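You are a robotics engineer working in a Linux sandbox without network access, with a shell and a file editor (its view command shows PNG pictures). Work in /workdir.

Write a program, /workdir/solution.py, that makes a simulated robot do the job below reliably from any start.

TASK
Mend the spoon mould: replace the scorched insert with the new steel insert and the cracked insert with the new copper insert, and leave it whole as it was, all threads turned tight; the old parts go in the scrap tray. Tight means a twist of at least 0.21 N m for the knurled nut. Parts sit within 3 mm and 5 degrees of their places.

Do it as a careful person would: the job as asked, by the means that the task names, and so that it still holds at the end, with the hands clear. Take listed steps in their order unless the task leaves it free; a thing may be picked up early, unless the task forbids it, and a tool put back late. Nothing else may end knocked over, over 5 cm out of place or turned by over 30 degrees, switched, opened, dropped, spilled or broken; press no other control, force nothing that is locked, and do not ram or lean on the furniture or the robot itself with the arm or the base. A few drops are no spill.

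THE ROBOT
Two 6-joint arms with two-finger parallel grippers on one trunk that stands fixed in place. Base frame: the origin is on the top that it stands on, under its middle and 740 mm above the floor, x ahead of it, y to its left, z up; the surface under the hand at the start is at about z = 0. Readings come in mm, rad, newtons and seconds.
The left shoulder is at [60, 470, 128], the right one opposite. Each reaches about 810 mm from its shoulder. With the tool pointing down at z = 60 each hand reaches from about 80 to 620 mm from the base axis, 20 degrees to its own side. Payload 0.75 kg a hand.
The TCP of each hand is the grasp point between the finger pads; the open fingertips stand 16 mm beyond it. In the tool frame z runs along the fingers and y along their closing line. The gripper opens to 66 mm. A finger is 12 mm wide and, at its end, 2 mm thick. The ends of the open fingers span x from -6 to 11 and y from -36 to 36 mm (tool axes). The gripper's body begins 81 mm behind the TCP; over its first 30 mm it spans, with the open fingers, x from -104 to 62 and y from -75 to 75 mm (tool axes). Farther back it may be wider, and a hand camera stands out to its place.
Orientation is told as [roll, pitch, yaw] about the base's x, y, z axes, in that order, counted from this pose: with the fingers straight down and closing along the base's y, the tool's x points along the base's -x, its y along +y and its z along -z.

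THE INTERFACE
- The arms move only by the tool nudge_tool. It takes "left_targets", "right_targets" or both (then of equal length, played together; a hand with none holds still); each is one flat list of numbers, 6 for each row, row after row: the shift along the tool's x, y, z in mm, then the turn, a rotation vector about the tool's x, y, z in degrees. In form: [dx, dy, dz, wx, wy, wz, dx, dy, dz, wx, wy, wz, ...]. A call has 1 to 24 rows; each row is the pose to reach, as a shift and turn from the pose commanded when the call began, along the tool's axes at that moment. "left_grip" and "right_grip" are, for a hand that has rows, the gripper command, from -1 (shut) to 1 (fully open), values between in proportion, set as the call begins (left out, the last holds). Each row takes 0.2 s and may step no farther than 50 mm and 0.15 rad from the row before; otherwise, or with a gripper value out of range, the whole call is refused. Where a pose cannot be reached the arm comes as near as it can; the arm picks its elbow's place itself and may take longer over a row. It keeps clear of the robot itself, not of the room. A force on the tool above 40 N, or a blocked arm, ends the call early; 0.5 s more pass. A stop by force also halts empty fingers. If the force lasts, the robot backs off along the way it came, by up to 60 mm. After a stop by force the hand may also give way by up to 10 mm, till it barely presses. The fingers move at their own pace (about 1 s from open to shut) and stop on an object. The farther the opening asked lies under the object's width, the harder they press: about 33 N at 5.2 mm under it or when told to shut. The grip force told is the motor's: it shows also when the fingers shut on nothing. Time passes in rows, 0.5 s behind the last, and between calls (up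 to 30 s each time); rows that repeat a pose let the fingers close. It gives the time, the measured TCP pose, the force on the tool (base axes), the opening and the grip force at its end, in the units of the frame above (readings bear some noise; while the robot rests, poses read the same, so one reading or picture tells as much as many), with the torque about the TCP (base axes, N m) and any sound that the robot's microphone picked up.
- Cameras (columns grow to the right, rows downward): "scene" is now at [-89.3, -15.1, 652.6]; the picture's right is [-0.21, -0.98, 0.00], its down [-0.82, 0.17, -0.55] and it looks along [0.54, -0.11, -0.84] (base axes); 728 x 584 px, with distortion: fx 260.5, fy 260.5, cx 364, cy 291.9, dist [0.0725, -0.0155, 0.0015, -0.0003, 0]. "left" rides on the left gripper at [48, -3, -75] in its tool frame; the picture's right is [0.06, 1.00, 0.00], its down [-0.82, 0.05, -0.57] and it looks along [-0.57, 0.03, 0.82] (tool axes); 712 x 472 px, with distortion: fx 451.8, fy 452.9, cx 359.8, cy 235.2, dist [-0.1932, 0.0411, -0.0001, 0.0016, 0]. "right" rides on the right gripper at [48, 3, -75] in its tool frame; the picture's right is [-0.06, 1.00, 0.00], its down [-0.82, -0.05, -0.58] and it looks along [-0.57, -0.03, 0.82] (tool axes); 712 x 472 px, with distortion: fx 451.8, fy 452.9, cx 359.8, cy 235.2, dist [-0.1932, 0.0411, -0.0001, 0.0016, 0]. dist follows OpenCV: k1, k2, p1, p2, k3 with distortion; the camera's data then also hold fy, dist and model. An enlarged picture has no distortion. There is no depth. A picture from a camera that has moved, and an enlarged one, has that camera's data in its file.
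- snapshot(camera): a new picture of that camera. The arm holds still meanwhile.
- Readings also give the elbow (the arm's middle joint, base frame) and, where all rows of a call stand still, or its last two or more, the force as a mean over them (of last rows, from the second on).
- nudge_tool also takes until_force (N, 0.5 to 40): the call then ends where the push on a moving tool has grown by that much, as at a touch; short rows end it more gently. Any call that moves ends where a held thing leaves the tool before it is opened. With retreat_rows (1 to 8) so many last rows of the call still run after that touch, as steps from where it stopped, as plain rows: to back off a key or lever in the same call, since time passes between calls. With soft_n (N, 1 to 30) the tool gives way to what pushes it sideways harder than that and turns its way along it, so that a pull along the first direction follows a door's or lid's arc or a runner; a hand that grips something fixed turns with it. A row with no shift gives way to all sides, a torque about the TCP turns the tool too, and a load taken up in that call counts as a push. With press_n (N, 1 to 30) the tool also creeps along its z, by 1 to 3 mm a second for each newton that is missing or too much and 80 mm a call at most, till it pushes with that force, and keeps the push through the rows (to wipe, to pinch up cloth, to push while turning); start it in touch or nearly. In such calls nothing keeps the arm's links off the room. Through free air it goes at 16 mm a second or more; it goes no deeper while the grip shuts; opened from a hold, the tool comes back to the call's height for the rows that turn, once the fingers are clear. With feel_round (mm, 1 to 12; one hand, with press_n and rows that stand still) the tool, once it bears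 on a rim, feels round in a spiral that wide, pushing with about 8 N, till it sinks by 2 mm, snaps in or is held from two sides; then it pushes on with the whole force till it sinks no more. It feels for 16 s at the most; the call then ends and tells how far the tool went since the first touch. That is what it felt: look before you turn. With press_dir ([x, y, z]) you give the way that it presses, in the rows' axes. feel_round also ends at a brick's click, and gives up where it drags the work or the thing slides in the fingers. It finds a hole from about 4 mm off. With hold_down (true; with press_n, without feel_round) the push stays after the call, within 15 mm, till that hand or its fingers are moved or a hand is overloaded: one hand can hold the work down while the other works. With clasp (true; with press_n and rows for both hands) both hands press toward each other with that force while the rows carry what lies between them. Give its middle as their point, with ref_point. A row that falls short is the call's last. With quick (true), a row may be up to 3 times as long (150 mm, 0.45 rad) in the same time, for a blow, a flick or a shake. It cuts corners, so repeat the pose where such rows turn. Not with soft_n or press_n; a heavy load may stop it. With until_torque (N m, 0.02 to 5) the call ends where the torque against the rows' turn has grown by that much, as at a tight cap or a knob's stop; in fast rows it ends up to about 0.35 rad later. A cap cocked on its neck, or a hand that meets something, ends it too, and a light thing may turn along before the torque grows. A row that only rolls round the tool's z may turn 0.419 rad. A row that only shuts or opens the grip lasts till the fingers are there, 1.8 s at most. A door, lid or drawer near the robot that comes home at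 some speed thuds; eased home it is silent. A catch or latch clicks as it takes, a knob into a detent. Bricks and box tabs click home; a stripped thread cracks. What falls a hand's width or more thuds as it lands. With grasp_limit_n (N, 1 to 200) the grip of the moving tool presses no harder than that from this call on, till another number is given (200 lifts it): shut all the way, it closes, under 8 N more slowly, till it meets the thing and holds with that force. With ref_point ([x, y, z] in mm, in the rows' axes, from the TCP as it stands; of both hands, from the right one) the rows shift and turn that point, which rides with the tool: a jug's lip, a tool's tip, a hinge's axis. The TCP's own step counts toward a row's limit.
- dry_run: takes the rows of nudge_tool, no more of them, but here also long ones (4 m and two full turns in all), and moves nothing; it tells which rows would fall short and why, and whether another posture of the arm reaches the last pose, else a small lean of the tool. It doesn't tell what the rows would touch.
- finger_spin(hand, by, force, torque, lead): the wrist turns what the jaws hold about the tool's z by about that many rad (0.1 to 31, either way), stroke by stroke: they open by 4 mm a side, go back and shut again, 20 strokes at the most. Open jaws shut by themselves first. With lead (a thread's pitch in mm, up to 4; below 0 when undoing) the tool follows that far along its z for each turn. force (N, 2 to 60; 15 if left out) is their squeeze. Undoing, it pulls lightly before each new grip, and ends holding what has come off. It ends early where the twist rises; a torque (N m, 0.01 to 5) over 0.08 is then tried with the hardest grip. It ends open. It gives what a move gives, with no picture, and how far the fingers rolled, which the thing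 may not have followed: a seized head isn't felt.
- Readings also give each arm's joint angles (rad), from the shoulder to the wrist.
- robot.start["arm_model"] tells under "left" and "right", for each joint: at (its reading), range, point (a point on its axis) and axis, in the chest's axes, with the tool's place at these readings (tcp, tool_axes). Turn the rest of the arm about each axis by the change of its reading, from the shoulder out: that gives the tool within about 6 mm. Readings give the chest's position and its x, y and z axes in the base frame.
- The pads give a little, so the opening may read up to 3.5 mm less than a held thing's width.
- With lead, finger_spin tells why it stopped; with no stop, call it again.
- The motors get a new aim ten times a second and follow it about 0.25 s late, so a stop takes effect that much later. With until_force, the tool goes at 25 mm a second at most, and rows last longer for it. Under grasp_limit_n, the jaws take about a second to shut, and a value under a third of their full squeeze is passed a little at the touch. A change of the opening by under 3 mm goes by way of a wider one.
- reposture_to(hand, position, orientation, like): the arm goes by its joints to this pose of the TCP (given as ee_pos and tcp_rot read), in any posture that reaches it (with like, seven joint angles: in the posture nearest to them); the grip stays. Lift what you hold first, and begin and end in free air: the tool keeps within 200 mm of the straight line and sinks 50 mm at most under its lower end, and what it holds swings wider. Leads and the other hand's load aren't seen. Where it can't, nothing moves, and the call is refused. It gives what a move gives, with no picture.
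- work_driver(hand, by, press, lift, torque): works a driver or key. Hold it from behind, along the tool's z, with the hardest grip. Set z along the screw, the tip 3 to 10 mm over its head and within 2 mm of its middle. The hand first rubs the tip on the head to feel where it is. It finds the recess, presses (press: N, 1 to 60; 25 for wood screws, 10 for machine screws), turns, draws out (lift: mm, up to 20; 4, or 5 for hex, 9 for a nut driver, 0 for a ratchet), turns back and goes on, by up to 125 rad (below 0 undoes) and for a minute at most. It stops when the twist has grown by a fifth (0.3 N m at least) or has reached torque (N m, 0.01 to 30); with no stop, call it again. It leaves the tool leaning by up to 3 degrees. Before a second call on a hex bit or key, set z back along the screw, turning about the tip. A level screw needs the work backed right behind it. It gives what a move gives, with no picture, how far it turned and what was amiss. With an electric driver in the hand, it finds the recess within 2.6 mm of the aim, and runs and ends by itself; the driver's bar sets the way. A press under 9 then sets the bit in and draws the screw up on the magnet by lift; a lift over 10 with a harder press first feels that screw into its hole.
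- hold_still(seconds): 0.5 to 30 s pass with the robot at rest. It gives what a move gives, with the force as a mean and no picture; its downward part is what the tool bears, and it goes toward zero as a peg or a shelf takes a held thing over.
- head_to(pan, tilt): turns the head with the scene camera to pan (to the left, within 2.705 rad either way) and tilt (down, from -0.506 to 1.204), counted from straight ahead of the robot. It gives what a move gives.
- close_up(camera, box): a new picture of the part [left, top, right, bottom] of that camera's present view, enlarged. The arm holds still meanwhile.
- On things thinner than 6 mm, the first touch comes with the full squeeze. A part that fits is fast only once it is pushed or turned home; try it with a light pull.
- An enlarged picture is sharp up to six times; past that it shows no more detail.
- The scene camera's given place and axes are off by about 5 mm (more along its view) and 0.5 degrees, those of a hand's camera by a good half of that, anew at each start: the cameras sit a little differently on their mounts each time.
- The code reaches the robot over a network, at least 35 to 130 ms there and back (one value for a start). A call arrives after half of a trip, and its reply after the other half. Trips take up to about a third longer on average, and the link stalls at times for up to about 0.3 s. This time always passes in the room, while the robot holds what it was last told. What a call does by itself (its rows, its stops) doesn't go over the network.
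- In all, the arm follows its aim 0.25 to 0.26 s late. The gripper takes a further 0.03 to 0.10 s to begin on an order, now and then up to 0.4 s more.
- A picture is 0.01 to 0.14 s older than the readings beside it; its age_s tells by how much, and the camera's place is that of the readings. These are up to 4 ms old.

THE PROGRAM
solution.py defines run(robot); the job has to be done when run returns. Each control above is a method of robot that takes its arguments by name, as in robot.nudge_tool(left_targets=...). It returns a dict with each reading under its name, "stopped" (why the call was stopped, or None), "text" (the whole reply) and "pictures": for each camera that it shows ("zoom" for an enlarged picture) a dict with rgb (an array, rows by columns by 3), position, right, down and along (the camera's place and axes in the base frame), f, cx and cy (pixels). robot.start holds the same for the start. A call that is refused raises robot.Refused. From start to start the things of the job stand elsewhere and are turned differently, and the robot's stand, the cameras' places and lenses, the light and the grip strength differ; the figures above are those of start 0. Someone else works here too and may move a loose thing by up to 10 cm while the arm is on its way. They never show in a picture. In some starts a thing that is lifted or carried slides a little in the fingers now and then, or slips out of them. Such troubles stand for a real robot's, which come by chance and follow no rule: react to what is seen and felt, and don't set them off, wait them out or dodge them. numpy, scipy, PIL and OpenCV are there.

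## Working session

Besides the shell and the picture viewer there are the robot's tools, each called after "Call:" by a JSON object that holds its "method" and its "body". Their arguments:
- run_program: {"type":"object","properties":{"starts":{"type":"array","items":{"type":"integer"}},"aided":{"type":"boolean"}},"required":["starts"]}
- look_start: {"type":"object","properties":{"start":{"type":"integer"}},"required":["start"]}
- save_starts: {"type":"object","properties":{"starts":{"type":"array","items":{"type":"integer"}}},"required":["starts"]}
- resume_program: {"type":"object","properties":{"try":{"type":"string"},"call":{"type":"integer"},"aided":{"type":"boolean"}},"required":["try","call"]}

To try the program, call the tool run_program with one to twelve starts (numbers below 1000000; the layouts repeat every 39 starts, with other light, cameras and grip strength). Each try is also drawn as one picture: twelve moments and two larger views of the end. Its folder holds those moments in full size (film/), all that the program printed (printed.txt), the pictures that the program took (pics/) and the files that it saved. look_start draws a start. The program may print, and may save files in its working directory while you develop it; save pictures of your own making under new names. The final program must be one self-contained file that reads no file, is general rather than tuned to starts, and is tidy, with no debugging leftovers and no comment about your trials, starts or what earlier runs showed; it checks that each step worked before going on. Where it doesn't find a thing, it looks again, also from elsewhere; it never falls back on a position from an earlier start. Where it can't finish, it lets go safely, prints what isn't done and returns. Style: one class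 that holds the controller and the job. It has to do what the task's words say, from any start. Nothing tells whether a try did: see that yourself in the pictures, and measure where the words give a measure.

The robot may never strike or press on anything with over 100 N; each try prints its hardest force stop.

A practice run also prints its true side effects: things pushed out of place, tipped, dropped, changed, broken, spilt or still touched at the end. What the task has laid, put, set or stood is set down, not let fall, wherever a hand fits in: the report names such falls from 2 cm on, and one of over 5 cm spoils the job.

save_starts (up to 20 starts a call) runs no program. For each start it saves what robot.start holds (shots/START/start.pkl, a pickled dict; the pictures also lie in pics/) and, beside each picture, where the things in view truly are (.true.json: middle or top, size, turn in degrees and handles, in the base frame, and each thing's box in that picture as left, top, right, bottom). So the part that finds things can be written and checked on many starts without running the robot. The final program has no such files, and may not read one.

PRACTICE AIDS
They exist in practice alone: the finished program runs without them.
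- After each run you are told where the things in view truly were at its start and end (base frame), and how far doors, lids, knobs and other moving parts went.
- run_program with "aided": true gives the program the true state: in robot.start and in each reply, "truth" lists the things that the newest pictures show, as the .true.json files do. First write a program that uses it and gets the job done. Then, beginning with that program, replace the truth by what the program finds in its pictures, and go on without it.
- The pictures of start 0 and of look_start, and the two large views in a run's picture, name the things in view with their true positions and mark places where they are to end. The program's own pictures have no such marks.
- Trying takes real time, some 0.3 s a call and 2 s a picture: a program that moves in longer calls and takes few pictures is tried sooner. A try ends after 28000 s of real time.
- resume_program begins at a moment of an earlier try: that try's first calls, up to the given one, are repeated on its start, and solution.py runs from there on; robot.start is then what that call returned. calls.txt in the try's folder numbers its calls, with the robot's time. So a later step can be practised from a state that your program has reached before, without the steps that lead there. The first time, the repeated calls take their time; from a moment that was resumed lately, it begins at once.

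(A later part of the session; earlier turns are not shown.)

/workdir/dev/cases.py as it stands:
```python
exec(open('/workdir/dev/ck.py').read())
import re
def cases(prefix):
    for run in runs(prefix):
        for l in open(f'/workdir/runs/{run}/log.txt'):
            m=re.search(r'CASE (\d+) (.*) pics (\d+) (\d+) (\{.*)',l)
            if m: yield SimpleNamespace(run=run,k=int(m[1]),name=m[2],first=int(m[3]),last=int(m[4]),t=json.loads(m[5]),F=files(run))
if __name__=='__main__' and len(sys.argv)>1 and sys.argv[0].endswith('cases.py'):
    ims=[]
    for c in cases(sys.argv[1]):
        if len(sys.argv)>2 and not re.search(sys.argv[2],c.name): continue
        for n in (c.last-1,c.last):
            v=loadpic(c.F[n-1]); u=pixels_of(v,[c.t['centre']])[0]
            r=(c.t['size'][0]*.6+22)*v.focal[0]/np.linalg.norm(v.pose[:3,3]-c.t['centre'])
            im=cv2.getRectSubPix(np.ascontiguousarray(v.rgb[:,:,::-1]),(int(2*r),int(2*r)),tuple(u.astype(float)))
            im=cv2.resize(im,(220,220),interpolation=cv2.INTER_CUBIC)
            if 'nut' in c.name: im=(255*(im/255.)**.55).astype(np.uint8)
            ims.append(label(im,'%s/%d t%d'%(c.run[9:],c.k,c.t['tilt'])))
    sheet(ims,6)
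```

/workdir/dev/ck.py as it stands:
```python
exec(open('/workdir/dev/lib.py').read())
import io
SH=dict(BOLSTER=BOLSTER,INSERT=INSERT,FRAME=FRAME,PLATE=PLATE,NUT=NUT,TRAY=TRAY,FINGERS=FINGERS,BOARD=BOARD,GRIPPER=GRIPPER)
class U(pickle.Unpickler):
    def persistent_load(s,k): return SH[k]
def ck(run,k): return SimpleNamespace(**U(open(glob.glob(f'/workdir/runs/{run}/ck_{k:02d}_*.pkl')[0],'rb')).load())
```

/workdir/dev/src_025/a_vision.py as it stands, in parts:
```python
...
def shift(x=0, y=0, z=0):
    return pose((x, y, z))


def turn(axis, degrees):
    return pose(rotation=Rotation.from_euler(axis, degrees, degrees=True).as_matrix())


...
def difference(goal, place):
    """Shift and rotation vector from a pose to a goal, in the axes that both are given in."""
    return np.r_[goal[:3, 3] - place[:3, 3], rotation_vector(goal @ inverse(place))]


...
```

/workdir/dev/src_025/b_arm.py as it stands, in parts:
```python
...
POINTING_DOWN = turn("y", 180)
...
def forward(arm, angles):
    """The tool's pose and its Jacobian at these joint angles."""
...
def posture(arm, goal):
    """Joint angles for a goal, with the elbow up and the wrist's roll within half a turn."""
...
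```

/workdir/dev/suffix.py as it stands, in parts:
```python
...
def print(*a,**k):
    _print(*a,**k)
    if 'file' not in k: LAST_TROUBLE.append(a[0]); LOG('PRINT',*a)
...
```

Call:
{"method": "run_program", "body": {"starts": [1,3,10,18,4,7], "aided": true}}

```text
start 1: the program ran to its end; ended at 566 s after 403 calls; force stops 0; side effects: none; picture: runs/027_start1/film.png
truly, at the start (base frame, mm): mould bolster middle [294.0, -140.0, 45.0], turned -99.0 degrees; steel insert middle [214.0, 147.0, 17.0], turned 175.0 degrees; copper insert middle [255.0, 50.0, 17.0], turned -130.0 degrees; retainer frame middle [294.0, -140.0, 43.0], turned -99.0 degrees; sprue plate middle [294.0, -140.0, 63.0], turned -99.0 degrees; knurled nut middle [311.0, -40.0, 75.0], turned -99.0 degrees; knurled nut middle [278.0, -241.0, 75.0], turned -99.0 degrees; mould scrap top [289.0, -359.0, 10.0], turned -93.0 degrees; scrap tray middle [289.0, -359.0, 21.0], turned -93.0 degrees; red spoon case middle [367.0, 350.0, 10.0], turned 178.0 degrees; mould leaflet middle [544.0, -265.0, 133.0], turned -86.0 degrees; yellow spoon case middle [488.0, 310.0, 10.0], turned -174.0 degrees; green spoon case middle [627.0, 410.0, 10.0], turned 172.0 degrees; service board middle [301.0, -124.0, 3.0], turned -93.0 degrees; blue t-shirt middle [331.0, -700.0, 22.0], its own corners (two of the hem, then the upper outer ends) [[491.0, -810.0, 40.0], [221.0, -801.0, 34.0], [174.0, -678.0, 20.0], [469.0, -654.0, 36.0]], the middle of its top edge [297.0, -576.0, 44.0], 23% lying open; laundry basket middle [335.0, -700.0, 25.0], turned -90.0 degrees
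truly, at the end (base frame, mm): mould bolster middle [294.0, -140.0, 45.0], turned -99.0 degrees; steel insert middle [282.0, -34.0, 44.0], turned 112.0 degrees; copper insert middle [209.0, -66.0, 18.0], turned -100.0 degrees; retainer frame middle [159.0, -165.0, 28.0], turned -91.0 degrees; sprue plate middle [158.0, -90.0, 13.0], turned -90.0 degrees; knurled nut middle [-6.0, -349.0, 14.0], turned -163.0 degrees; knurled nut middle [7.0, -279.0, 9.0], turned -152.0 degrees; scorched insert middle [300.0, -119.0, 47.0], turned -105.0 degrees; cracked insert middle [285.0, -187.0, 46.0], turned -102.0 degrees; service board middle [301.0, -124.0, 3.0], turned -93.0 degrees; red spoon case middle [367.0, 350.0, 10.0], turned 178.0 degrees; yellow spoon case middle [488.0, 310.0, 10.0], turned -174.0 degrees; scrap tray middle [289.0, -359.0, 21.0], turned -93.0 degrees; green spoon case middle [627.0, 410.0, 10.0], turned 172.0 degrees; mould leaflet middle [544.0, -265.0, 133.0], turned -86.0 degrees
done
calls 403 clock 566.1 real 980

start 3: the program ran to its end; ended at 580 s after 422 calls; force stops 0; side effects: mould worn0 was dropped, not set down; mould worn1 was dropped, not set down; picture: runs/027_start3/film.png
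truly, at the start (base frame, mm): mould bolster middle [317.0, -106.0, 45.0], turned -81.0 degrees; steel insert middle [194.0, -172.0, 16.0], turned 176.0 degrees; copper insert middle [300.0, 142.0, 17.0], turned 50.0 degrees; retainer frame middle [317.0, -106.0, 43.0], turned -81.0 degrees; sprue plate middle [317.0, -106.0, 63.0], turned -81.0 degrees; knurled nut middle [302.0, -5.0, 75.0], turned -81.0 degrees; knurled nut middle [332.0, -207.0, 75.0], turned -81.0 degrees; mould scrap top [324.0, -349.0, 10.0], turned 16.0 degrees; scrap tray middle [324.0, -349.0, 21.0], turned 16.0 degrees; red spoon case middle [367.0, 350.0, 10.0], turned 178.0 degrees; mould leaflet middle [544.0, -249.0, 133.0], turned -90.0 degrees; service board middle [306.0, -158.0, 3.0], turned -91.0 degrees; yellow spoon case middle [488.0, 310.0, 10.0], turned -174.0 degrees
truly, at the end (base frame, mm): mould bolster middle [317.0, -106.0, 45.0], turned -81.0 degrees; steel insert middle [176.0, -158.0, 15.0], turned 138.0 degrees; copper insert middle [242.0, -67.0, 27.0], turned 100.0 degrees; retainer frame middle [283.0, -135.0, 48.0], turned -83.0 degrees; sprue plate middle [268.0, -125.0, 71.0], turned -85.0 degrees; knurled nut middle [167.0, -10.0, 9.0], turned 55.0 degrees; knurled nut middle [150.0, -88.0, 9.0], turned 59.0 degrees; scorched insert middle [340.0, -258.0, 25.0], turned -168.0 degrees; cracked insert middle [256.0, -175.0, 25.0], turned -82.0 degrees; mould scrap top [327.0, -367.0, 10.0], turned 12.0 degrees; service board middle [306.0, -158.0, 3.0], turned -91.0 degrees; red spoon case middle [367.0, 350.0, 10.0], turned 178.0 degrees; scrap tray middle [327.0, -367.0, 21.0], turned 12.0 degrees; mould leaflet middle [544.0, -249.0, 133.0], turned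 -90.0 degrees; yellow spoon case middle [488.0, 310.0, 10.0], turned -174.0 degrees; green spoon case middle [627.0, 410.0, 10.0], turned 172.0 degrees
done
calls 422 clock 579.9 real 930

start 10: the program ran to its end; ended at 677 s after 469 calls; force stops 0; side effects: mould worn0 was dropped, not set down; picture: runs/027_start10/film.png
truly, at the start (base frame, mm): mould bolster middle [315.0, -163.0, 45.0], turned -96.0 degrees; steel insert middle [211.0, -89.0, 17.0], turned 110.0 degrees; copper insert middle [317.0, 37.0, 17.0], turned 143.0 degrees; retainer frame middle [315.0, -163.0, 43.0], turned -96.0 degrees; sprue plate middle [315.0, -163.0, 63.0], turned -96.0 degrees; knurled nut middle [325.0, -62.0, 75.0], turned -96.0 degrees; knurled nut middle [306.0, -265.0, 75.0], turned -96.0 degrees; mould scrap top [279.0, -408.0, 10.0], turned -95.0 degrees; scrap tray middle [279.0, -408.0, 21.0], turned -95.0 degrees; red spoon case middle [367.0, 350.0, 10.0], turned 178.0 degrees; yellow spoon case middle [488.0, 310.0, 10.0], turned -174.0 degrees; green spoon case middle [627.0, 410.0, 10.0], turned 172.0 degrees; service board middle [301.0, -174.0, 3.0], turned -95.0 degrees; blue t-shirt middle [331.0, -700.0, 22.0], its own corners (two of the hem, then the upper outer ends) [[491.0, -810.0, 40.0], [221.0, -801.0, 34.0], [174.0, -678.0, 20.0], [469.0, -654.0, 36.0]], the middle of its top edge [297.0, -576.0, 44.0], 23% lying open; laundry basket middle [335.0, -700.0, 25.0], turned -90.0 degrees; mould leaflet middle [542.0, -67.0, 133.0], turned -90.0 degrees
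truly, at the end (base frame, mm): mould bolster middle [315.0, -163.0, 45.0], turned -95.0 degrees; steel insert middle [226.0, -98.0, 17.0], turned 143.0 degrees; copper insert middle [282.0, 2.0, 17.0], turned -96.0 degrees; retainer frame middle [281.0, -172.0, 43.0], turned -95.0 degrees; sprue plate middle [316.0, -164.0, 63.0], turned -95.0 degrees; knurled nut middle [182.0, -9.0, 9.0], turned 129.0 degrees; knurled nut middle [132.0, -68.0, 9.0], turned 145.0 degrees; scorched insert middle [283.0, -353.0, 35.0], turned 81.0 degrees; cracked insert middle [304.0, -320.0, 39.0], turned 81.0 degrees; mould scrap top [276.0, -436.0, 10.0], turned -98.0 degrees; service board middle [301.0, -174.0, 3.0], turned -95.0 degrees; red spoon case middle [367.0, 350.0, 10.0], turned 178.0 degrees; mould leaflet middle [542.0, -67.0, 133.0], turned -90.0 degrees; scrap tray middle [276.0, -436.0, 21.0], turned -98.0 degrees; yellow spoon case middle [488.0, 310.0, 10.0], turned -174.0 degrees; green spoon case middle [627.0, 410.0, 10.0], turned 172.0 degrees
While taking off the sprue plate: the right arm was stopped in row 1 (right hand): the held thing left the tool; the commanded pose is now the measured one.
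done
calls 469 clock 676.9 real 1051

start 18: the program ran to its end; ended at 729 s after 490 calls; force stops 2, the hardest at 40 N; side effects: mould cover is still touched; picture: runs/027_start18/film.png
truly, at the start (base frame, mm): mould bolster middle [294.0, -78.0, 45.0], turned -99.0 degrees; steel insert middle [128.0, 65.0, 11.0], turned -153.0 degrees; copper insert middle [329.0, 216.0, 17.0], turned 178.0 degrees; retainer frame middle [294.0, -78.0, 43.0], turned -99.0 degrees; sprue plate middle [294.0, -78.0, 63.0], turned -99.0 degrees; knurled nut middle [309.0, 23.0, 75.0], turned -99.0 degrees; knurled nut middle [278.0, -179.0, 75.0], turned -99.0 degrees; mould scrap top [273.0, -299.0, 10.0], turned -92.0 degrees; service board middle [282.0, -65.0, 3.0], turned -92.0 degrees; blue t-shirt middle [331.0, -651.0, 22.0], its own corners (two of the hem, then the upper outer ends) [[490.0, -760.0, 40.0], [221.0, -751.0, 34.0], [174.0, -628.0, 20.0], [469.0, -605.0, 36.0]], the middle of its top edge [296.0, -526.0, 44.0], 23% lying open; laundry basket middle [335.0, -650.0, 25.0], turned -90.0 degrees; scrap tray middle [273.0, -299.0, 21.0], turned -92.0 degrees; mould leaflet middle [555.0, -146.0, 133.0], turned -80.0 degrees; yellow spoon case middle [488.0, 360.0, 10.0], turned -174.0 degrees; red spoon case middle [367.0, 400.0, 10.0], turned 178.0 degrees
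truly, at the end (base frame, mm): mould bolster middle [294.0, -78.0, 45.0], turned -99.0 degrees; steel insert middle [300.0, -38.0, 43.0], turned -98.0 degrees; copper insert middle [297.0, -48.0, 67.0], turned -103.0 degrees; retainer frame middle [193.0, -127.0, 31.0], turned 173.0 degrees; sprue plate middle [174.0, 89.0, 81.0], turned -90.0 degrees; knurled nut middle [226.0, 57.0, 15.0], turned -37.0 degrees; knurled nut middle [217.0, -50.0, 15.0], turned 163.0 degrees; scorched insert middle [346.0, -205.0, 39.0], turned -106.0 degrees; cracked insert middle [277.0, -275.0, 34.0], turned -92.0 degrees; mould scrap top [273.0, -300.0, 10.0], turned -92.0 degrees; service board middle [282.0, -65.0, 3.0], turned -92.0 degrees; red spoon case middle [367.0, 400.0, 10.0], turned 178.0 degrees; yellow spoon case middle [488.0, 360.0, 10.0], turned -174.0 degrees; green spoon case middle [627.0, 460.0, 10.0], turned 172.0 degrees; scrap tray middle [273.0, -300.0, 21.0], turned -92.0 degrees; mould leaflet middle [555.0, -146.0, 133.0], turned -80.0 degrees
done
calls 490 clock 728.6 real 1134

start 4: the program ran to its end; ended at 703 s after 478 calls; force stops 0; side effects: none; picture: runs/027_start4/film.png
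truly, at the start (base frame, mm): mould bolster middle [308.0, -42.0, 45.0], turned -97.0 degrees; steel insert middle [346.0, 193.0, 17.0], turned -174.0 degrees; copper insert middle [148.0, -83.0, 15.0], turned -23.0 degrees; retainer frame middle [308.0, -42.0, 43.0], turned -97.0 degrees; sprue plate middle [308.0, -42.0, 63.0], turned -97.0 degrees; knurled nut middle [320.0, 59.0, 75.0], turned -97.0 degrees; knurled nut middle [295.0, -144.0, 75.0], turned -97.0 degrees; mould scrap top [249.0, -326.0, 10.0], turned -97.0 degrees; service board middle [278.0, -92.0, 3.0], turned -97.0 degrees; blue t-shirt middle [331.0, -651.0, 22.0], its own corners (two of the hem, then the upper outer ends) [[490.0, -760.0, 40.0], [221.0, -751.0, 34.0], [174.0, -628.0, 20.0], [469.0, -605.0, 36.0]], the middle of its top edge [296.0, -526.0, 44.0], 23% lying open; laundry basket middle [335.0, -650.0, 25.0], turned -90.0 degrees; scrap tray middle [249.0, -326.0, 21.0], turned -97.0 degrees; mould leaflet middle [546.0, -217.0, 133.0], turned -94.0 degrees; red spoon case middle [367.0, 400.0, 10.0], turned 178.0 degrees; yellow spoon case middle [488.0, 360.0, 10.0], turned -174.0 degrees
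truly, at the end (base frame, mm): mould bolster middle [308.0, -42.0, 45.0], turned -97.0 degrees; steel insert middle [317.0, 152.0, 17.0], turned 134.0 degrees; copper insert middle [302.0, -88.0, 43.0], turned -97.0 degrees; retainer frame middle [300.0, -41.0, 86.0], turned -97.0 degrees; sprue plate middle [174.0, -62.0, 15.0], turned -100.0 degrees; knurled nut middle [247.0, 129.0, 15.0], turned 44.0 degrees; knurled nut middle [317.0, -222.0, 15.0], turned -73.0 degrees; scorched insert middle [311.0, -11.0, 43.0], turned -97.0 degrees; cracked insert middle [278.0, -194.0, 29.0], turned -94.0 degrees; mould scrap top [249.0, -326.0, 10.0], turned -97.0 degrees; service board middle [278.0, -92.0, 3.0], turned -97.0 degrees; red spoon case middle [367.0, 400.0, 10.0], turned 178.0 degrees; yellow spoon case middle [488.0, 360.0, 10.0], turned -174.0 degrees; scrap tray middle [249.0, -326.0, 21.0], turned -97.0 degrees; green spoon case middle [627.0, 460.0, 10.0], turned 172.0 degrees; mould leaflet middle [546.0, -217.0, 133.0], turned -94.0 degrees
done
calls 478 clock 702.4 real 1099

start 7: the program ran to its end; ended at 745 s after 536 calls; force stops 0; side effects: none; picture: runs/027_start7/film.png
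truly, at the start (base frame, mm): mould bolster middle [254.0, -105.0, 45.0], turned -98.0 degrees; steel insert middle [385.0, 19.0, 17.0], turned -18.0 degrees; copper insert middle [368.0, -64.0, 17.0], turned 93.0 degrees; retainer frame middle [254.0, -105.0, 43.0], turned -98.0 degrees; sprue plate middle [254.0, -105.0, 63.0], turned -98.0 degrees; knurled nut middle [268.0, -3.0, 75.0], turned -98.0 degrees; knurled nut middle [241.0, -206.0, 75.0], turned -98.0 degrees; mould scrap top [261.0, -362.0, 10.0], turned -97.0 degrees; red spoon case middle [367.0, 400.0, 10.0], turned 178.0 degrees; yellow spoon case middle [488.0, 360.0, 10.0], turned -174.0 degrees; scrap tray middle [261.0, -362.0, 21.0], turned -97.0 degrees; blue t-shirt middle [331.0, -651.0, 22.0], its own corners (two of the hem, then the upper outer ends) [[490.0, -760.0, 40.0], [221.0, -751.0, 34.0], [174.0, -628.0, 20.0], [469.0, -605.0, 36.0]], the middle of its top edge [296.0, -526.0, 44.0], 23% lying open; laundry basket middle [335.0, -650.0, 25.0], turned -90.0 degrees; green spoon case middle [627.0, 460.0, 10.0], turned 172.0 degrees; service board middle [288.0, -129.0, 3.0], turned -97.0 degrees
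truly, at the end (base frame, mm): mould bolster middle [254.0, -105.0, 45.0], turned -98.0 degrees; steel insert middle [334.0, -14.0, 32.0], turned 30.0 degrees; copper insert middle [248.0, -148.0, 39.0], turned -98.0 degrees; retainer frame middle [153.0, -128.0, 11.0], turned -90.0 degrees; sprue plate middle [195.0, -134.0, 41.0], turned -96.0 degrees; knurled nut middle [371.0, -217.0, 15.0], turned 73.0 degrees; knurled nut middle [135.0, -284.0, 9.0], turned -23.0 degrees; scorched insert middle [325.0, -216.0, 25.0], turned -141.0 degrees; cracked insert middle [142.0, 79.0, 11.0], turned -166.0 degrees; mould scrap top [262.0, -357.0, 10.0], turned -95.0 degrees; service board middle [288.0, -129.0, 3.0], turned -97.0 degrees; red spoon case middle [367.0, 400.0, 10.0], turned 178.0 degrees; scrap tray middle [262.0, -357.0, 21.0], turned -95.0 degrees; yellow spoon case middle [488.0, 360.0, 10.0], turned -174.0 degrees; mould leaflet middle [542.0, -50.0, 133.0], turned -89.0 degrees; green spoon case middle [627.0, 460.0, 10.0], turned 172.0 degrees
done
calls 536 clock 745.0 real 1173
```

```bash
cd /workdir; for r in runs/027_start*; do echo $r; grep -h -E "DROP|LANDED|LEFT|TROUBLE" $r/log.txt | grep -v purpose | sed -E 's/^ *[0-9]+ +[0-9]+ p[0-9]+ //; s/\] \[.*\] over/] over/; s/\[ *0\. +0\. */[/' | cut -c1-110 | paste - - ; done; python dev/cases.py 027
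```

```text
runs/027_start1
DROP scorched insert [  15.3    8.9  102.2] over 12 of 14	LANDED scorched insert (18, [34.0, 79.0], '[-7.3 14.  28. ] [-5.]')
TROUBLE the right arm was stopped in row 7 (right hand): the held thing left the tool; the commanded pose is n	LANDED cracked insert (12, [28.0, 65.0], '[47.8 -1.5 22. ] [-3.]')
DROP steel insert [-94.7 -27.5 103.2] over 18 of 28	LANDED steel insert (11, [25.0, 63.0], '[-101.2  -26.1   19. ] [-158.]')
DROP copper insert [-71.9 -34.3 104.6] over 11 of 19	LANDED copper insert (180, [6.0, 29.0], '[-60.4 -91.6   0. ] [-4.]')
DROP retainer frame [ 31.7 -52.2 107.6] over 10 of 19	LANDED retainer frame (176, [10.0, 45.0], '[  45.8 -129.4    4. ] [8.]')
TROUBLE the sprue plate is not where it was	LEFT sprue plate (0, [0.0, 25.0], '[ -28.1 -142.1   -6. ] [9.]')
TROUBLE the sprue plate is not where it was	LEFT sprue plate (0, [0.0, 25.0], '[ -28.1 -142.1   -6. ] [9.]')
TROUBLE the sprue plate is not where it was	LEFT sprue plate (0, [0.0, 25.0], '[ -28.1 -142.1   -6. ] [9.]')
runs/027_start10
DROP scorched insert [130.6  -8.4 104.8] over 14 of 16	LANDED scorched insert (121, [2.0, 76.0], '[176.9 -14.6  -4. ] [153.]')
DROP cracked insert [130.5  -5.7  98.9] over 10 of 12	LANDED cracked insert (116, [2.0, 77.0], '[156.4   2.6  -4. ] [176.]')
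DROP steel insert [-53.9 -83.2 107.3] over 26 of 39	LANDED steel insert (19, [2.0, 51.0], '[-56.9 -84.3  -4. ] [-121.]')
TROUBLE the left arm was stopped in row 3 (left hand): the held thing left the tool; the commanded pose is now	LANDED copper insert (0, [6.0, 29.0], '[-201.5  -14.6    0. ] [-123.]')
DROP copper insert [ -2.5   3.  106.8] over 26 of 38	LANDED copper insert (0, [35.0, 58.0], '[-2.4  4.8 29. ] [-31.]')
DROP copper insert [-158.6  -51.9  105.8] over 8 of 18	LANDED copper insert (0, [6.0, 29.0], '[-161.5  -47.3    0. ] [-1.]')
DROP retainer frame [ 12.2 -25.9 105.3] over 8 of 18	LANDED retainer frame (53, [28.0, 82.0], '[ 11.4 -27.1  22. ] [0.]')
DROP sprue plate [  0.5  -2.4 105.7] over 11 of 22	LANDED sprue plate (6, [48.0, 78.0], '[  0.9   1.1  42. ] [0.]')
runs/027_start18
DROP scorched insert [ 103.5    4.1  107.6] over 12 of 14	LANDED scorched insert (110, [0.0, 77.0], '[117.3  71.2  -6. ] [-6.]')
DROP cracked insert [ 161.1    8.3  103.7] over 9 of 11	LANDED cracked insert (22, [10.0, 58.0], '[ 195.3   13.7    4. ] [7.]')
DROP steel insert [ 120.5 -131.3  100.2] over 12 of 23	LANDED steel insert (0, [0.0, 23.0], '[ 126.5 -133.9   -6. ] [33.]')
DROP steel insert [-38.7  -2.2 100.1] over 8 of 19	LANDED steel insert (6, [28.0, 58.0], '[-40.4  -0.3  22. ] [1.]')
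DROP copper insert [-102.2   -1.8   95.8] over 14 of 27	LANDED copper insert (0, [85.0, 108.0], '[-101.9   -2.    79. ] [-36.]')
DROP copper insert [-21.8   0.9 104.1] over 10 of 12	LANDED copper insert (6, [52.0, 82.0], '[-26.3  -0.1  46. ] [-15.]')
DROP retainer frame [ 68.2 -97.4 107.1] over 26 of 37	LANDED retainer frame (11, [0.0, 62.0], '[ 64.2 -92.1  -6. ] [-88.]')
TROUBLE the right arm was stopped in row 9 (right hand): the force on the tool passed its limit at 40 N (the r	TROUBLE2 the right arm was stopped in row 6 (right hand): the force on the tool passed its limit at 40 N (the 
runs/027_start3
DROP scorched insert [127.2 -17.8 105.4] over 18 of 20	LANDED scorched insert (105, [2.0, 48.0], '[153.6  -2.   -4. ] [-87.]')
DROP cracked insert [ 95.2  -9.9 101.2] over 19 of 21	LANDED cracked insert (105, [2.0, 48.0], '[ 51.4 -71.9  -4. ] [-15.]')
DROP steel insert [  37.6 -114.6  102.3] over 27 of 29	LANDED steel insert (5, [0.0, 29.0], '[  29.3 -147.4   -6. ] [-141.]')
DROP copper insert [ 18.8   3.5  89.7] over 15 of 25	LANDED copper insert (0, [35.0, 58.0], '[26.1 -1.1 29. ] [175.]')
DROP copper insert [-49.2 -35.4 107.7] over 8 of 23	LANDED copper insert (34, [5.0, 48.0], '[-50.3 -68.   -1. ] [-179.]')
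DROP retainer frame [ 28.5 -48.   98.9] over 12 of 20	LANDED retainer frame (13, [35.0, 63.0], '[ 24.5 -43.4  29. ] [1.]')
DROP sprue plate [ 15.4 -58.2 105.4] over 10 of 22	LANDED sprue plate (8, [52.0, 90.0], '[ 11.1 -51.4  46. ] [-4.]')
runs/027_start4
DROP scorched insert [ 12.5  -2.3 105.1] over 16 of 18	LANDED scorched insert (7, [28.0, 59.0], '[-31.1  -0.8  22. ] [-0.]')
DROP cracked insert [284.3 -20.4 105.2] over 13 of 15	LANDED cracked insert (0, [10.0, 33.0], '[285.7 -21.3   4. ] [1.]')
DROP cracked insert [153.2 -10.2  98.7] over 18 of 20	LANDED cracked insert (21, [6.0, 53.0], '[153.5 -11.4   0. ] [3.]')
DROP steel insert [-127.6    4.4   98.9] over 12 of 25	LANDED steel insert (180, [6.0, 29.0], '[-193.7  -14.7    0. ] [-129.]')
DROP copper insert [173. -71.  87.] over 26 of 28	LANDED copper insert (0, [6.0, 29.0], '[173.1 -72.4   0. ] [97.]')
DROP copper insert [46.8 -0.1 99.7] over 26 of 28	LANDED copper insert (6, [28.0, 58.0], '[46.4 -0.3 22. ] [-0.]')
DROP retainer frame [  2.2  -2.2 113. ] over 7 of 20	LANDED retainer frame (57, [58.0, 114.0], '[-0.  -8.1 52. ] [-0.]')
DROP sprue plate [ 37.1 -47.9 104.9] over 6 of 22	LANDED sprue plate (162, [-7.0, 38.0], '[  36.2 -130.6  -13. ] [-3.]')
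runs/027_start7
DROP scorched insert [  45.2   12.7  104.4] over 14 of 16	LANDED scorched insert (105, [2.0, 48.0], '[100.   85.8  -4. ] [-43.]')
DROP cracked insert [ 198.9   27.9  103.3] over 12 of 14	LANDED cracked insert (0, [10.0, 33.0], '[ 245.6   55.7    4. ] [-46.]')
DROP cracked insert [ 242.1   49.6   96.8] over 18 of 20	LANDED cracked insert (0, [10.0, 33.0], '[ 225.4   34.7    4. ] [-54.]')
DROP cracked insert [43.4 -1.  73.5] over 19 of 21	LANDED cracked insert (0, [28.0, 51.0], '[42.4 -0.1 22. ] [-0.]')
DROP steel insert [-98.7  63.2  98.8] over 17 of 29	LANDED steel insert (23, [5.0, 59.0], '[-98.1  66.   -1. ] [129.]')
DROP copper insert [-54.9 108.5 102.8] over 38 of 41	LANDED copper insert (0, [6.0, 29.0], '[-56.7 109.2   0. ] [-169.]')
DROP copper insert [-54.  110.2  88.7] over 37 of 41	LANDED copper insert (0, [6.0, 29.0], '[-56.7 109.2   0. ] [-169.]')
DROP copper insert [  40.1    3.3  104.1] over 38 of 41	LANDED copper insert (6, [28.0, 58.0], '[ 41.3   0.8  22. ] [-1.]')
DROP retainer frame [ 25.8 -73.3 104.9] over 6 of 17	LANDED retainer frame (5, [0.0, 22.0], '[ 36.3 -92.9  -6. ] [6.]')
TROUBLE the sprue plate is not where it was	LEFT sprue plate (0, [0.0, 25.0], '[ 142.6 -180.9   -6. ] [9.]')
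DROP sprue plate [ 37.2 -45.2 106.2] over 9 of 19	LANDED sprue plate (18, [19.0, 63.0], '[ 36.9 -54.4  13. ] [2.]')
```

View /workdir/dev/m.png

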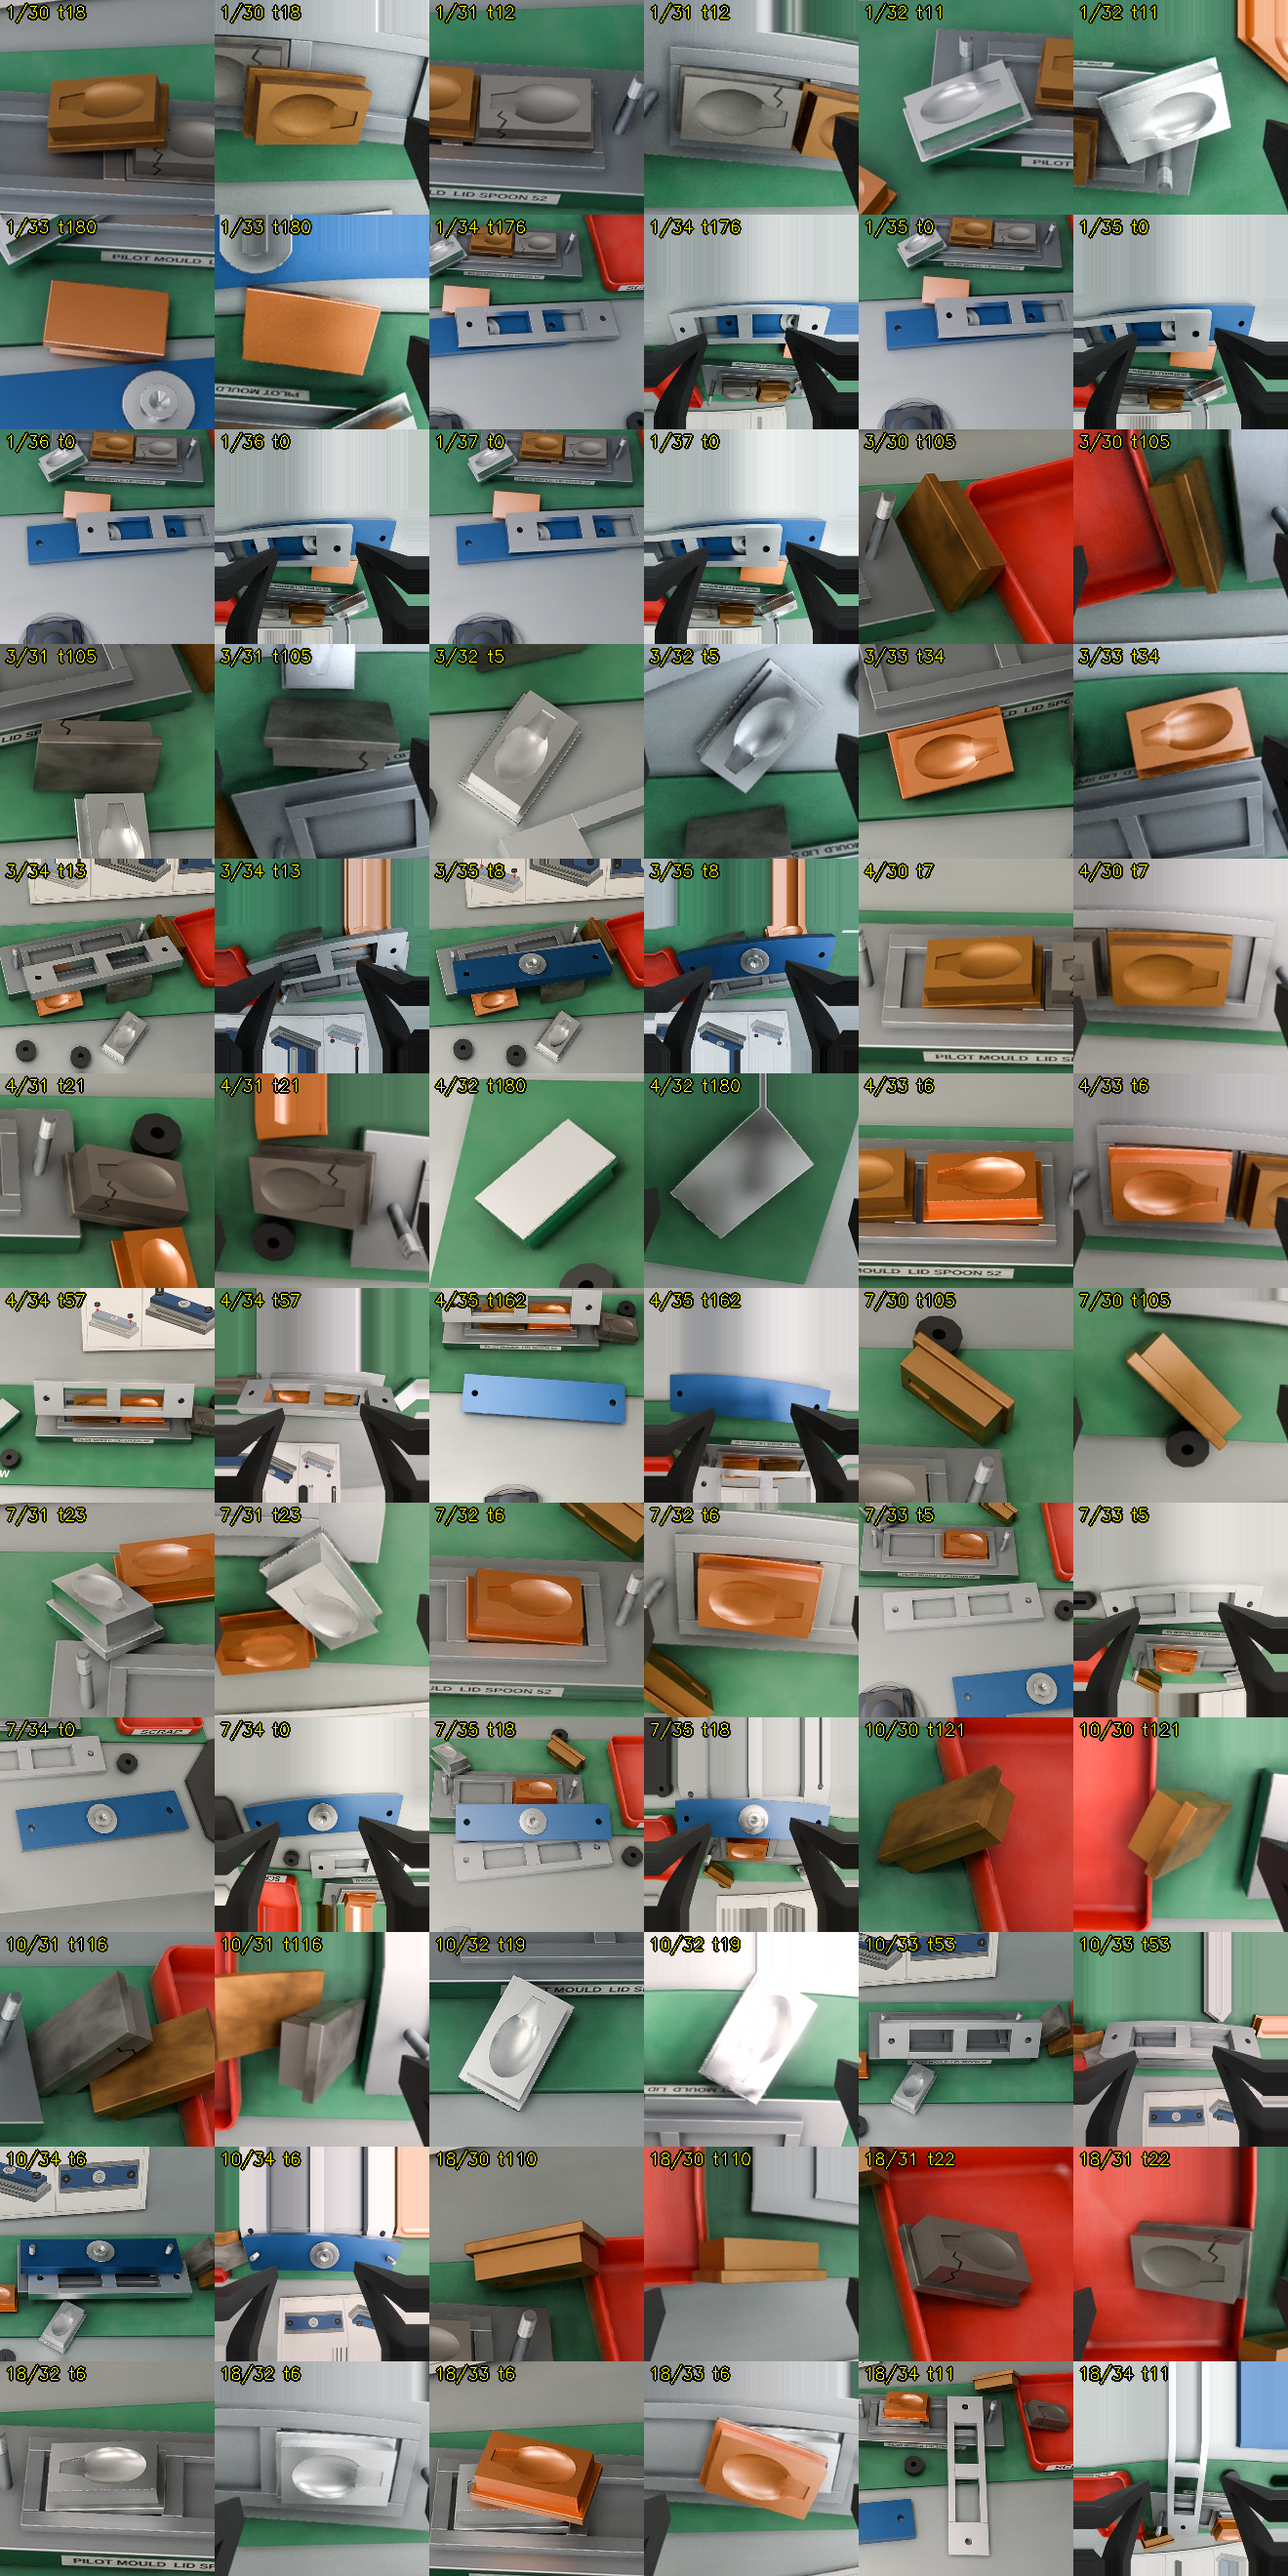

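```bash
cd /workdir; cat > dev/t14.py <<'E'
exec(open('/workdir/dev/ck.py').read())
st=ck('027_start3',30); a=st.right
print(a.limits, a.axes, a.pivots, a.zero, a.tool, sep='\n')
for pos in ((200,-250,60),(330,-100,60),(150,-100,60)):
  for name,ax in (('pitch','y'),('roll','x')):
    for yaw in (0,90,180,270):
      out=''
      for ang in (-50,-35,0,35,50,65,80,90):
        bearing=np.degrees(np.arctan2(pos[1]-a.shoulder[1],pos[0]-a.shoulder[0]))
        g=shift(*pos)@turn('z',bearing+yaw)@POINTING_DOWN@turn(ax,ang)
        q=posture(a,g); e=np.abs(difference(g,forward(a,q)[0])).max()
        m=np.minimum(q-a.limits[:,0],a.limits[:,1]-q)
        out+=' %5.2f%s'%(m.min(),'abcdef'[m.argmin()]) if e<.01 else '   --- '
      print(pos,name,yaw,out)
print((POINTING_DOWN@turn('y',50))[:3,:3])
E
python dev/t14.py; sed -n 1,200p runs/027_start3/log.txt | grep lift | cut -c1-150
```

```text
[[-3.1  3.1]
 [-1.8  1.2]
 [ 0.   3.1]
 [-3.1  3.1]
 [-1.8  2.2]
 [-3.1  3.1]]
[[ 0.   0.   1. ]
 [-0.6  0.8  0. ]
 [-0.6  0.8  0. ]
 [ 0.8  0.6  0.3]
 [-0.6  0.8  0. ]
 [-0.  -0.  -1. ]]
[[  59.8 -470.    80.1]
 [  59.8 -470.   128.1]
 [  54.9 -473.6  433.9]
 [ 209.4 -361.3  493.4]
 [ 286.6 -305.2  523.1]
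 [ 285.7 -305.6  418.4]]
[ 0.6 -0.2  1.5  0.   1.9  0.6]
[[  -1.    -0.    -0.   285. ]
 [  -0.     1.    -0.  -305.9]
 [   0.    -0.    -1.   323.4]
 [   0.     0.     0.     1. ]]
(200, -250, 60) pitch 0   0.18c  0.35c  0.78c  0.66e  0.43e  0.22e  0.02e -0.09e
(200, -250, 60) pitch 90   0.53f  0.73f  0.78c  0.81c  0.84c  0.69e  0.52e  0.41e
(200, -250, 60) pitch 180  -0.09f -0.09f -0.09f -0.09f -0.09f -0.09f -0.09f -0.49e
(200, -250, 60) pitch 270   0.53f  0.73f  0.78c  0.81c  0.84c  0.69e  0.52e  0.41e
(200, -250, 60) roll 0   0.84c  0.81c  0.78c  0.81c  0.84c  0.69e  0.52e  0.41e
(200, -250, 60) roll 90   0.43e  0.66e  0.78c  0.35c  0.18c  0.04c -0.00e -0.49e
(200, -250, 60) roll 180   0.84c  0.67f -0.09f  0.67f  0.84c  0.69e  0.52e  0.41e
(200, -250, 60) roll 270   0.18c  0.35c  0.78c  0.66e  0.43e  0.22e  0.03e -0.09e
(330, -100, 60) pitch 0   0.85c  1.03c  0.78b  0.14e   ---    ---    ---    --- 
(330, -100, 60) pitch 90   0.60b  0.69b  0.78b  0.69b  0.60b  0.49b  0.37b  0.29b
(330, -100, 60) pitch 180    ---  -0.09f -0.09f -0.09f -0.09f -0.09f -0.09f -0.09f
(330, -100, 60) pitch 270   0.60b  0.69b  0.78b  0.69b  0.60b  0.49b  0.37b  0.29b
(330, -100, 60) roll 0   0.60b  0.69b  0.78b  0.69b  0.60b  0.49b  0.37b  0.29b
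(330, -100, 60) roll 90    ---   0.14e  0.78b  1.03c  0.85c  0.72c  0.67c  0.44e
(330, -100, 60) roll 180   0.51f  0.37f -0.09f  0.38f  0.51f  0.49b  0.37b  0.29b
(330, -100, 60) roll 270   0.85c  1.03c  0.78b  0.14e   ---    ---    ---    --- 
(150, -100, 60) pitch 0   0.57c  0.74c  1.01b  0.42e  0.13e -0.15e -0.41e -0.56e
(150, -100, 60) pitch 90   0.74f  0.90f  1.01b  0.90b  0.80b  0.64e  0.47e  0.35e
(150, -100, 60) pitch 180  -0.09f -0.09f -0.09f -0.09f -0.09f -0.09f -0.09f -0.09f
(150, -100, 60) pitch 270   0.74f  0.90f  1.01b  0.90b  0.80b  0.64e  0.47e  0.35e
(150, -100, 60) roll 0   0.80b  0.90b  1.01b  0.90b  0.80b  0.64e  0.47e  0.35e
(150, -100, 60) roll 90   0.13e  0.42e  1.01b  0.74c  0.57c  0.44c  0.40c  0.20e
(150, -100, 60) roll 180   0.66f  0.50f -0.09f  0.50f  0.66f  0.64e  0.47e  0.35e
(150, -100, 60) roll 270   0.57c  0.74c  1.01b  0.42e  0.13e -0.15e -0.41e -0.56e
[[-0.6  0.  -0.8]
 [ 0.   1.   0. ]
 [ 0.8  0.  -0.6]]
  78   124 p21  lift True 9 103.6 [-0.4 -0.6 26.8] sag [  0.7 -35.6  -6.2  -3.3  -3.8  -0.3]
 142   242 p25  lift True 7 103.6 [  0.    0.6  30.3] sag [  2.  -21.9  -7.5  -0.7  -0.8   3.8]
 176   280 p29  lift True 13 103.6 [-1.3 -1.5 50.1] sag [  0.7 -42.1  -6.    1.4  -3.1  -0.9]
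 211   317 p33  lift True 16 103.6 [ 0.1 -1.1 68.9] sag [  0.2 -39.6  -4.8   1.8  -4.6   0.6]
 245   358 p38  lift True 10 53.0 [-0.8 -0.7 24.2] sag [  2.2 -47.7  -6.2  -1.   -3.3  -1.1]
 272   390 p44  lift True 8 53.0 [-1.1 -0.7 22.1] sag [  2.6 -36.4  -5.8   0.1  -0.8   0. ]
 301   421 p50  lift True 7 28.42616867741013 [ 3.5 -0.5 22.5] sag [  2.2 -27.7  -6.   -5.   -3.6   0.7]
 328   457 p56  lift True 5 24.9344587779185 [-0.3  1.8 15.4] sag [ -0.7 -22.2  -7.9   1.5   0.8  -1.9]
 359   495 p59  lift True 8 53.81828739240072 [ 0.1 -0.1 17.3] sag [  0.8 -41.   -4.6  -0.9  -4.6   3.3]
 384   528 p65  lift True 4 19.71624094474681 [-0.2 -1.  18.1] sag [  0.9 -10.8  -5.    2.5  -5.5   1.5]
```

```bash
cd /workdir; python - <<'E'
import cv2,glob,numpy as np
f=sorted(glob.glob('runs/027_start3/film/*'));print(f)
im=cv2.imread('start0/pics/000_scene.png'); print(im.shape)
a=cv2.imread(f[3]);b=cv2.imread(f[7])
cv2.imwrite('dev/m.png',np.hstack([cv2.resize(x[100:400,150:650],None,fx=1.5,fy=1.5) for x in (a,b)]))
E
```

```text
['runs/027_start3/film/00_0s.png', 'runs/027_start3/film/01_24s.png', 'runs/027_start3/film/02_54s.png', 'runs/027_start3/film/03_85s.png', 'runs/027_start3/film/04_112s.png', 'runs/027_start3/film/05_140s.png', 'runs/027_start3/film/06_181s.png', 'runs/027_start3/film/07_228s.png', 'runs/027_start3/film/08_285s.png', 'runs/027_start3/film/09_381s.png', 'runs/027_start3/film/10_472s.png', 'runs/027_start3/film/11_580s.png']
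(584, 728, 3)
```

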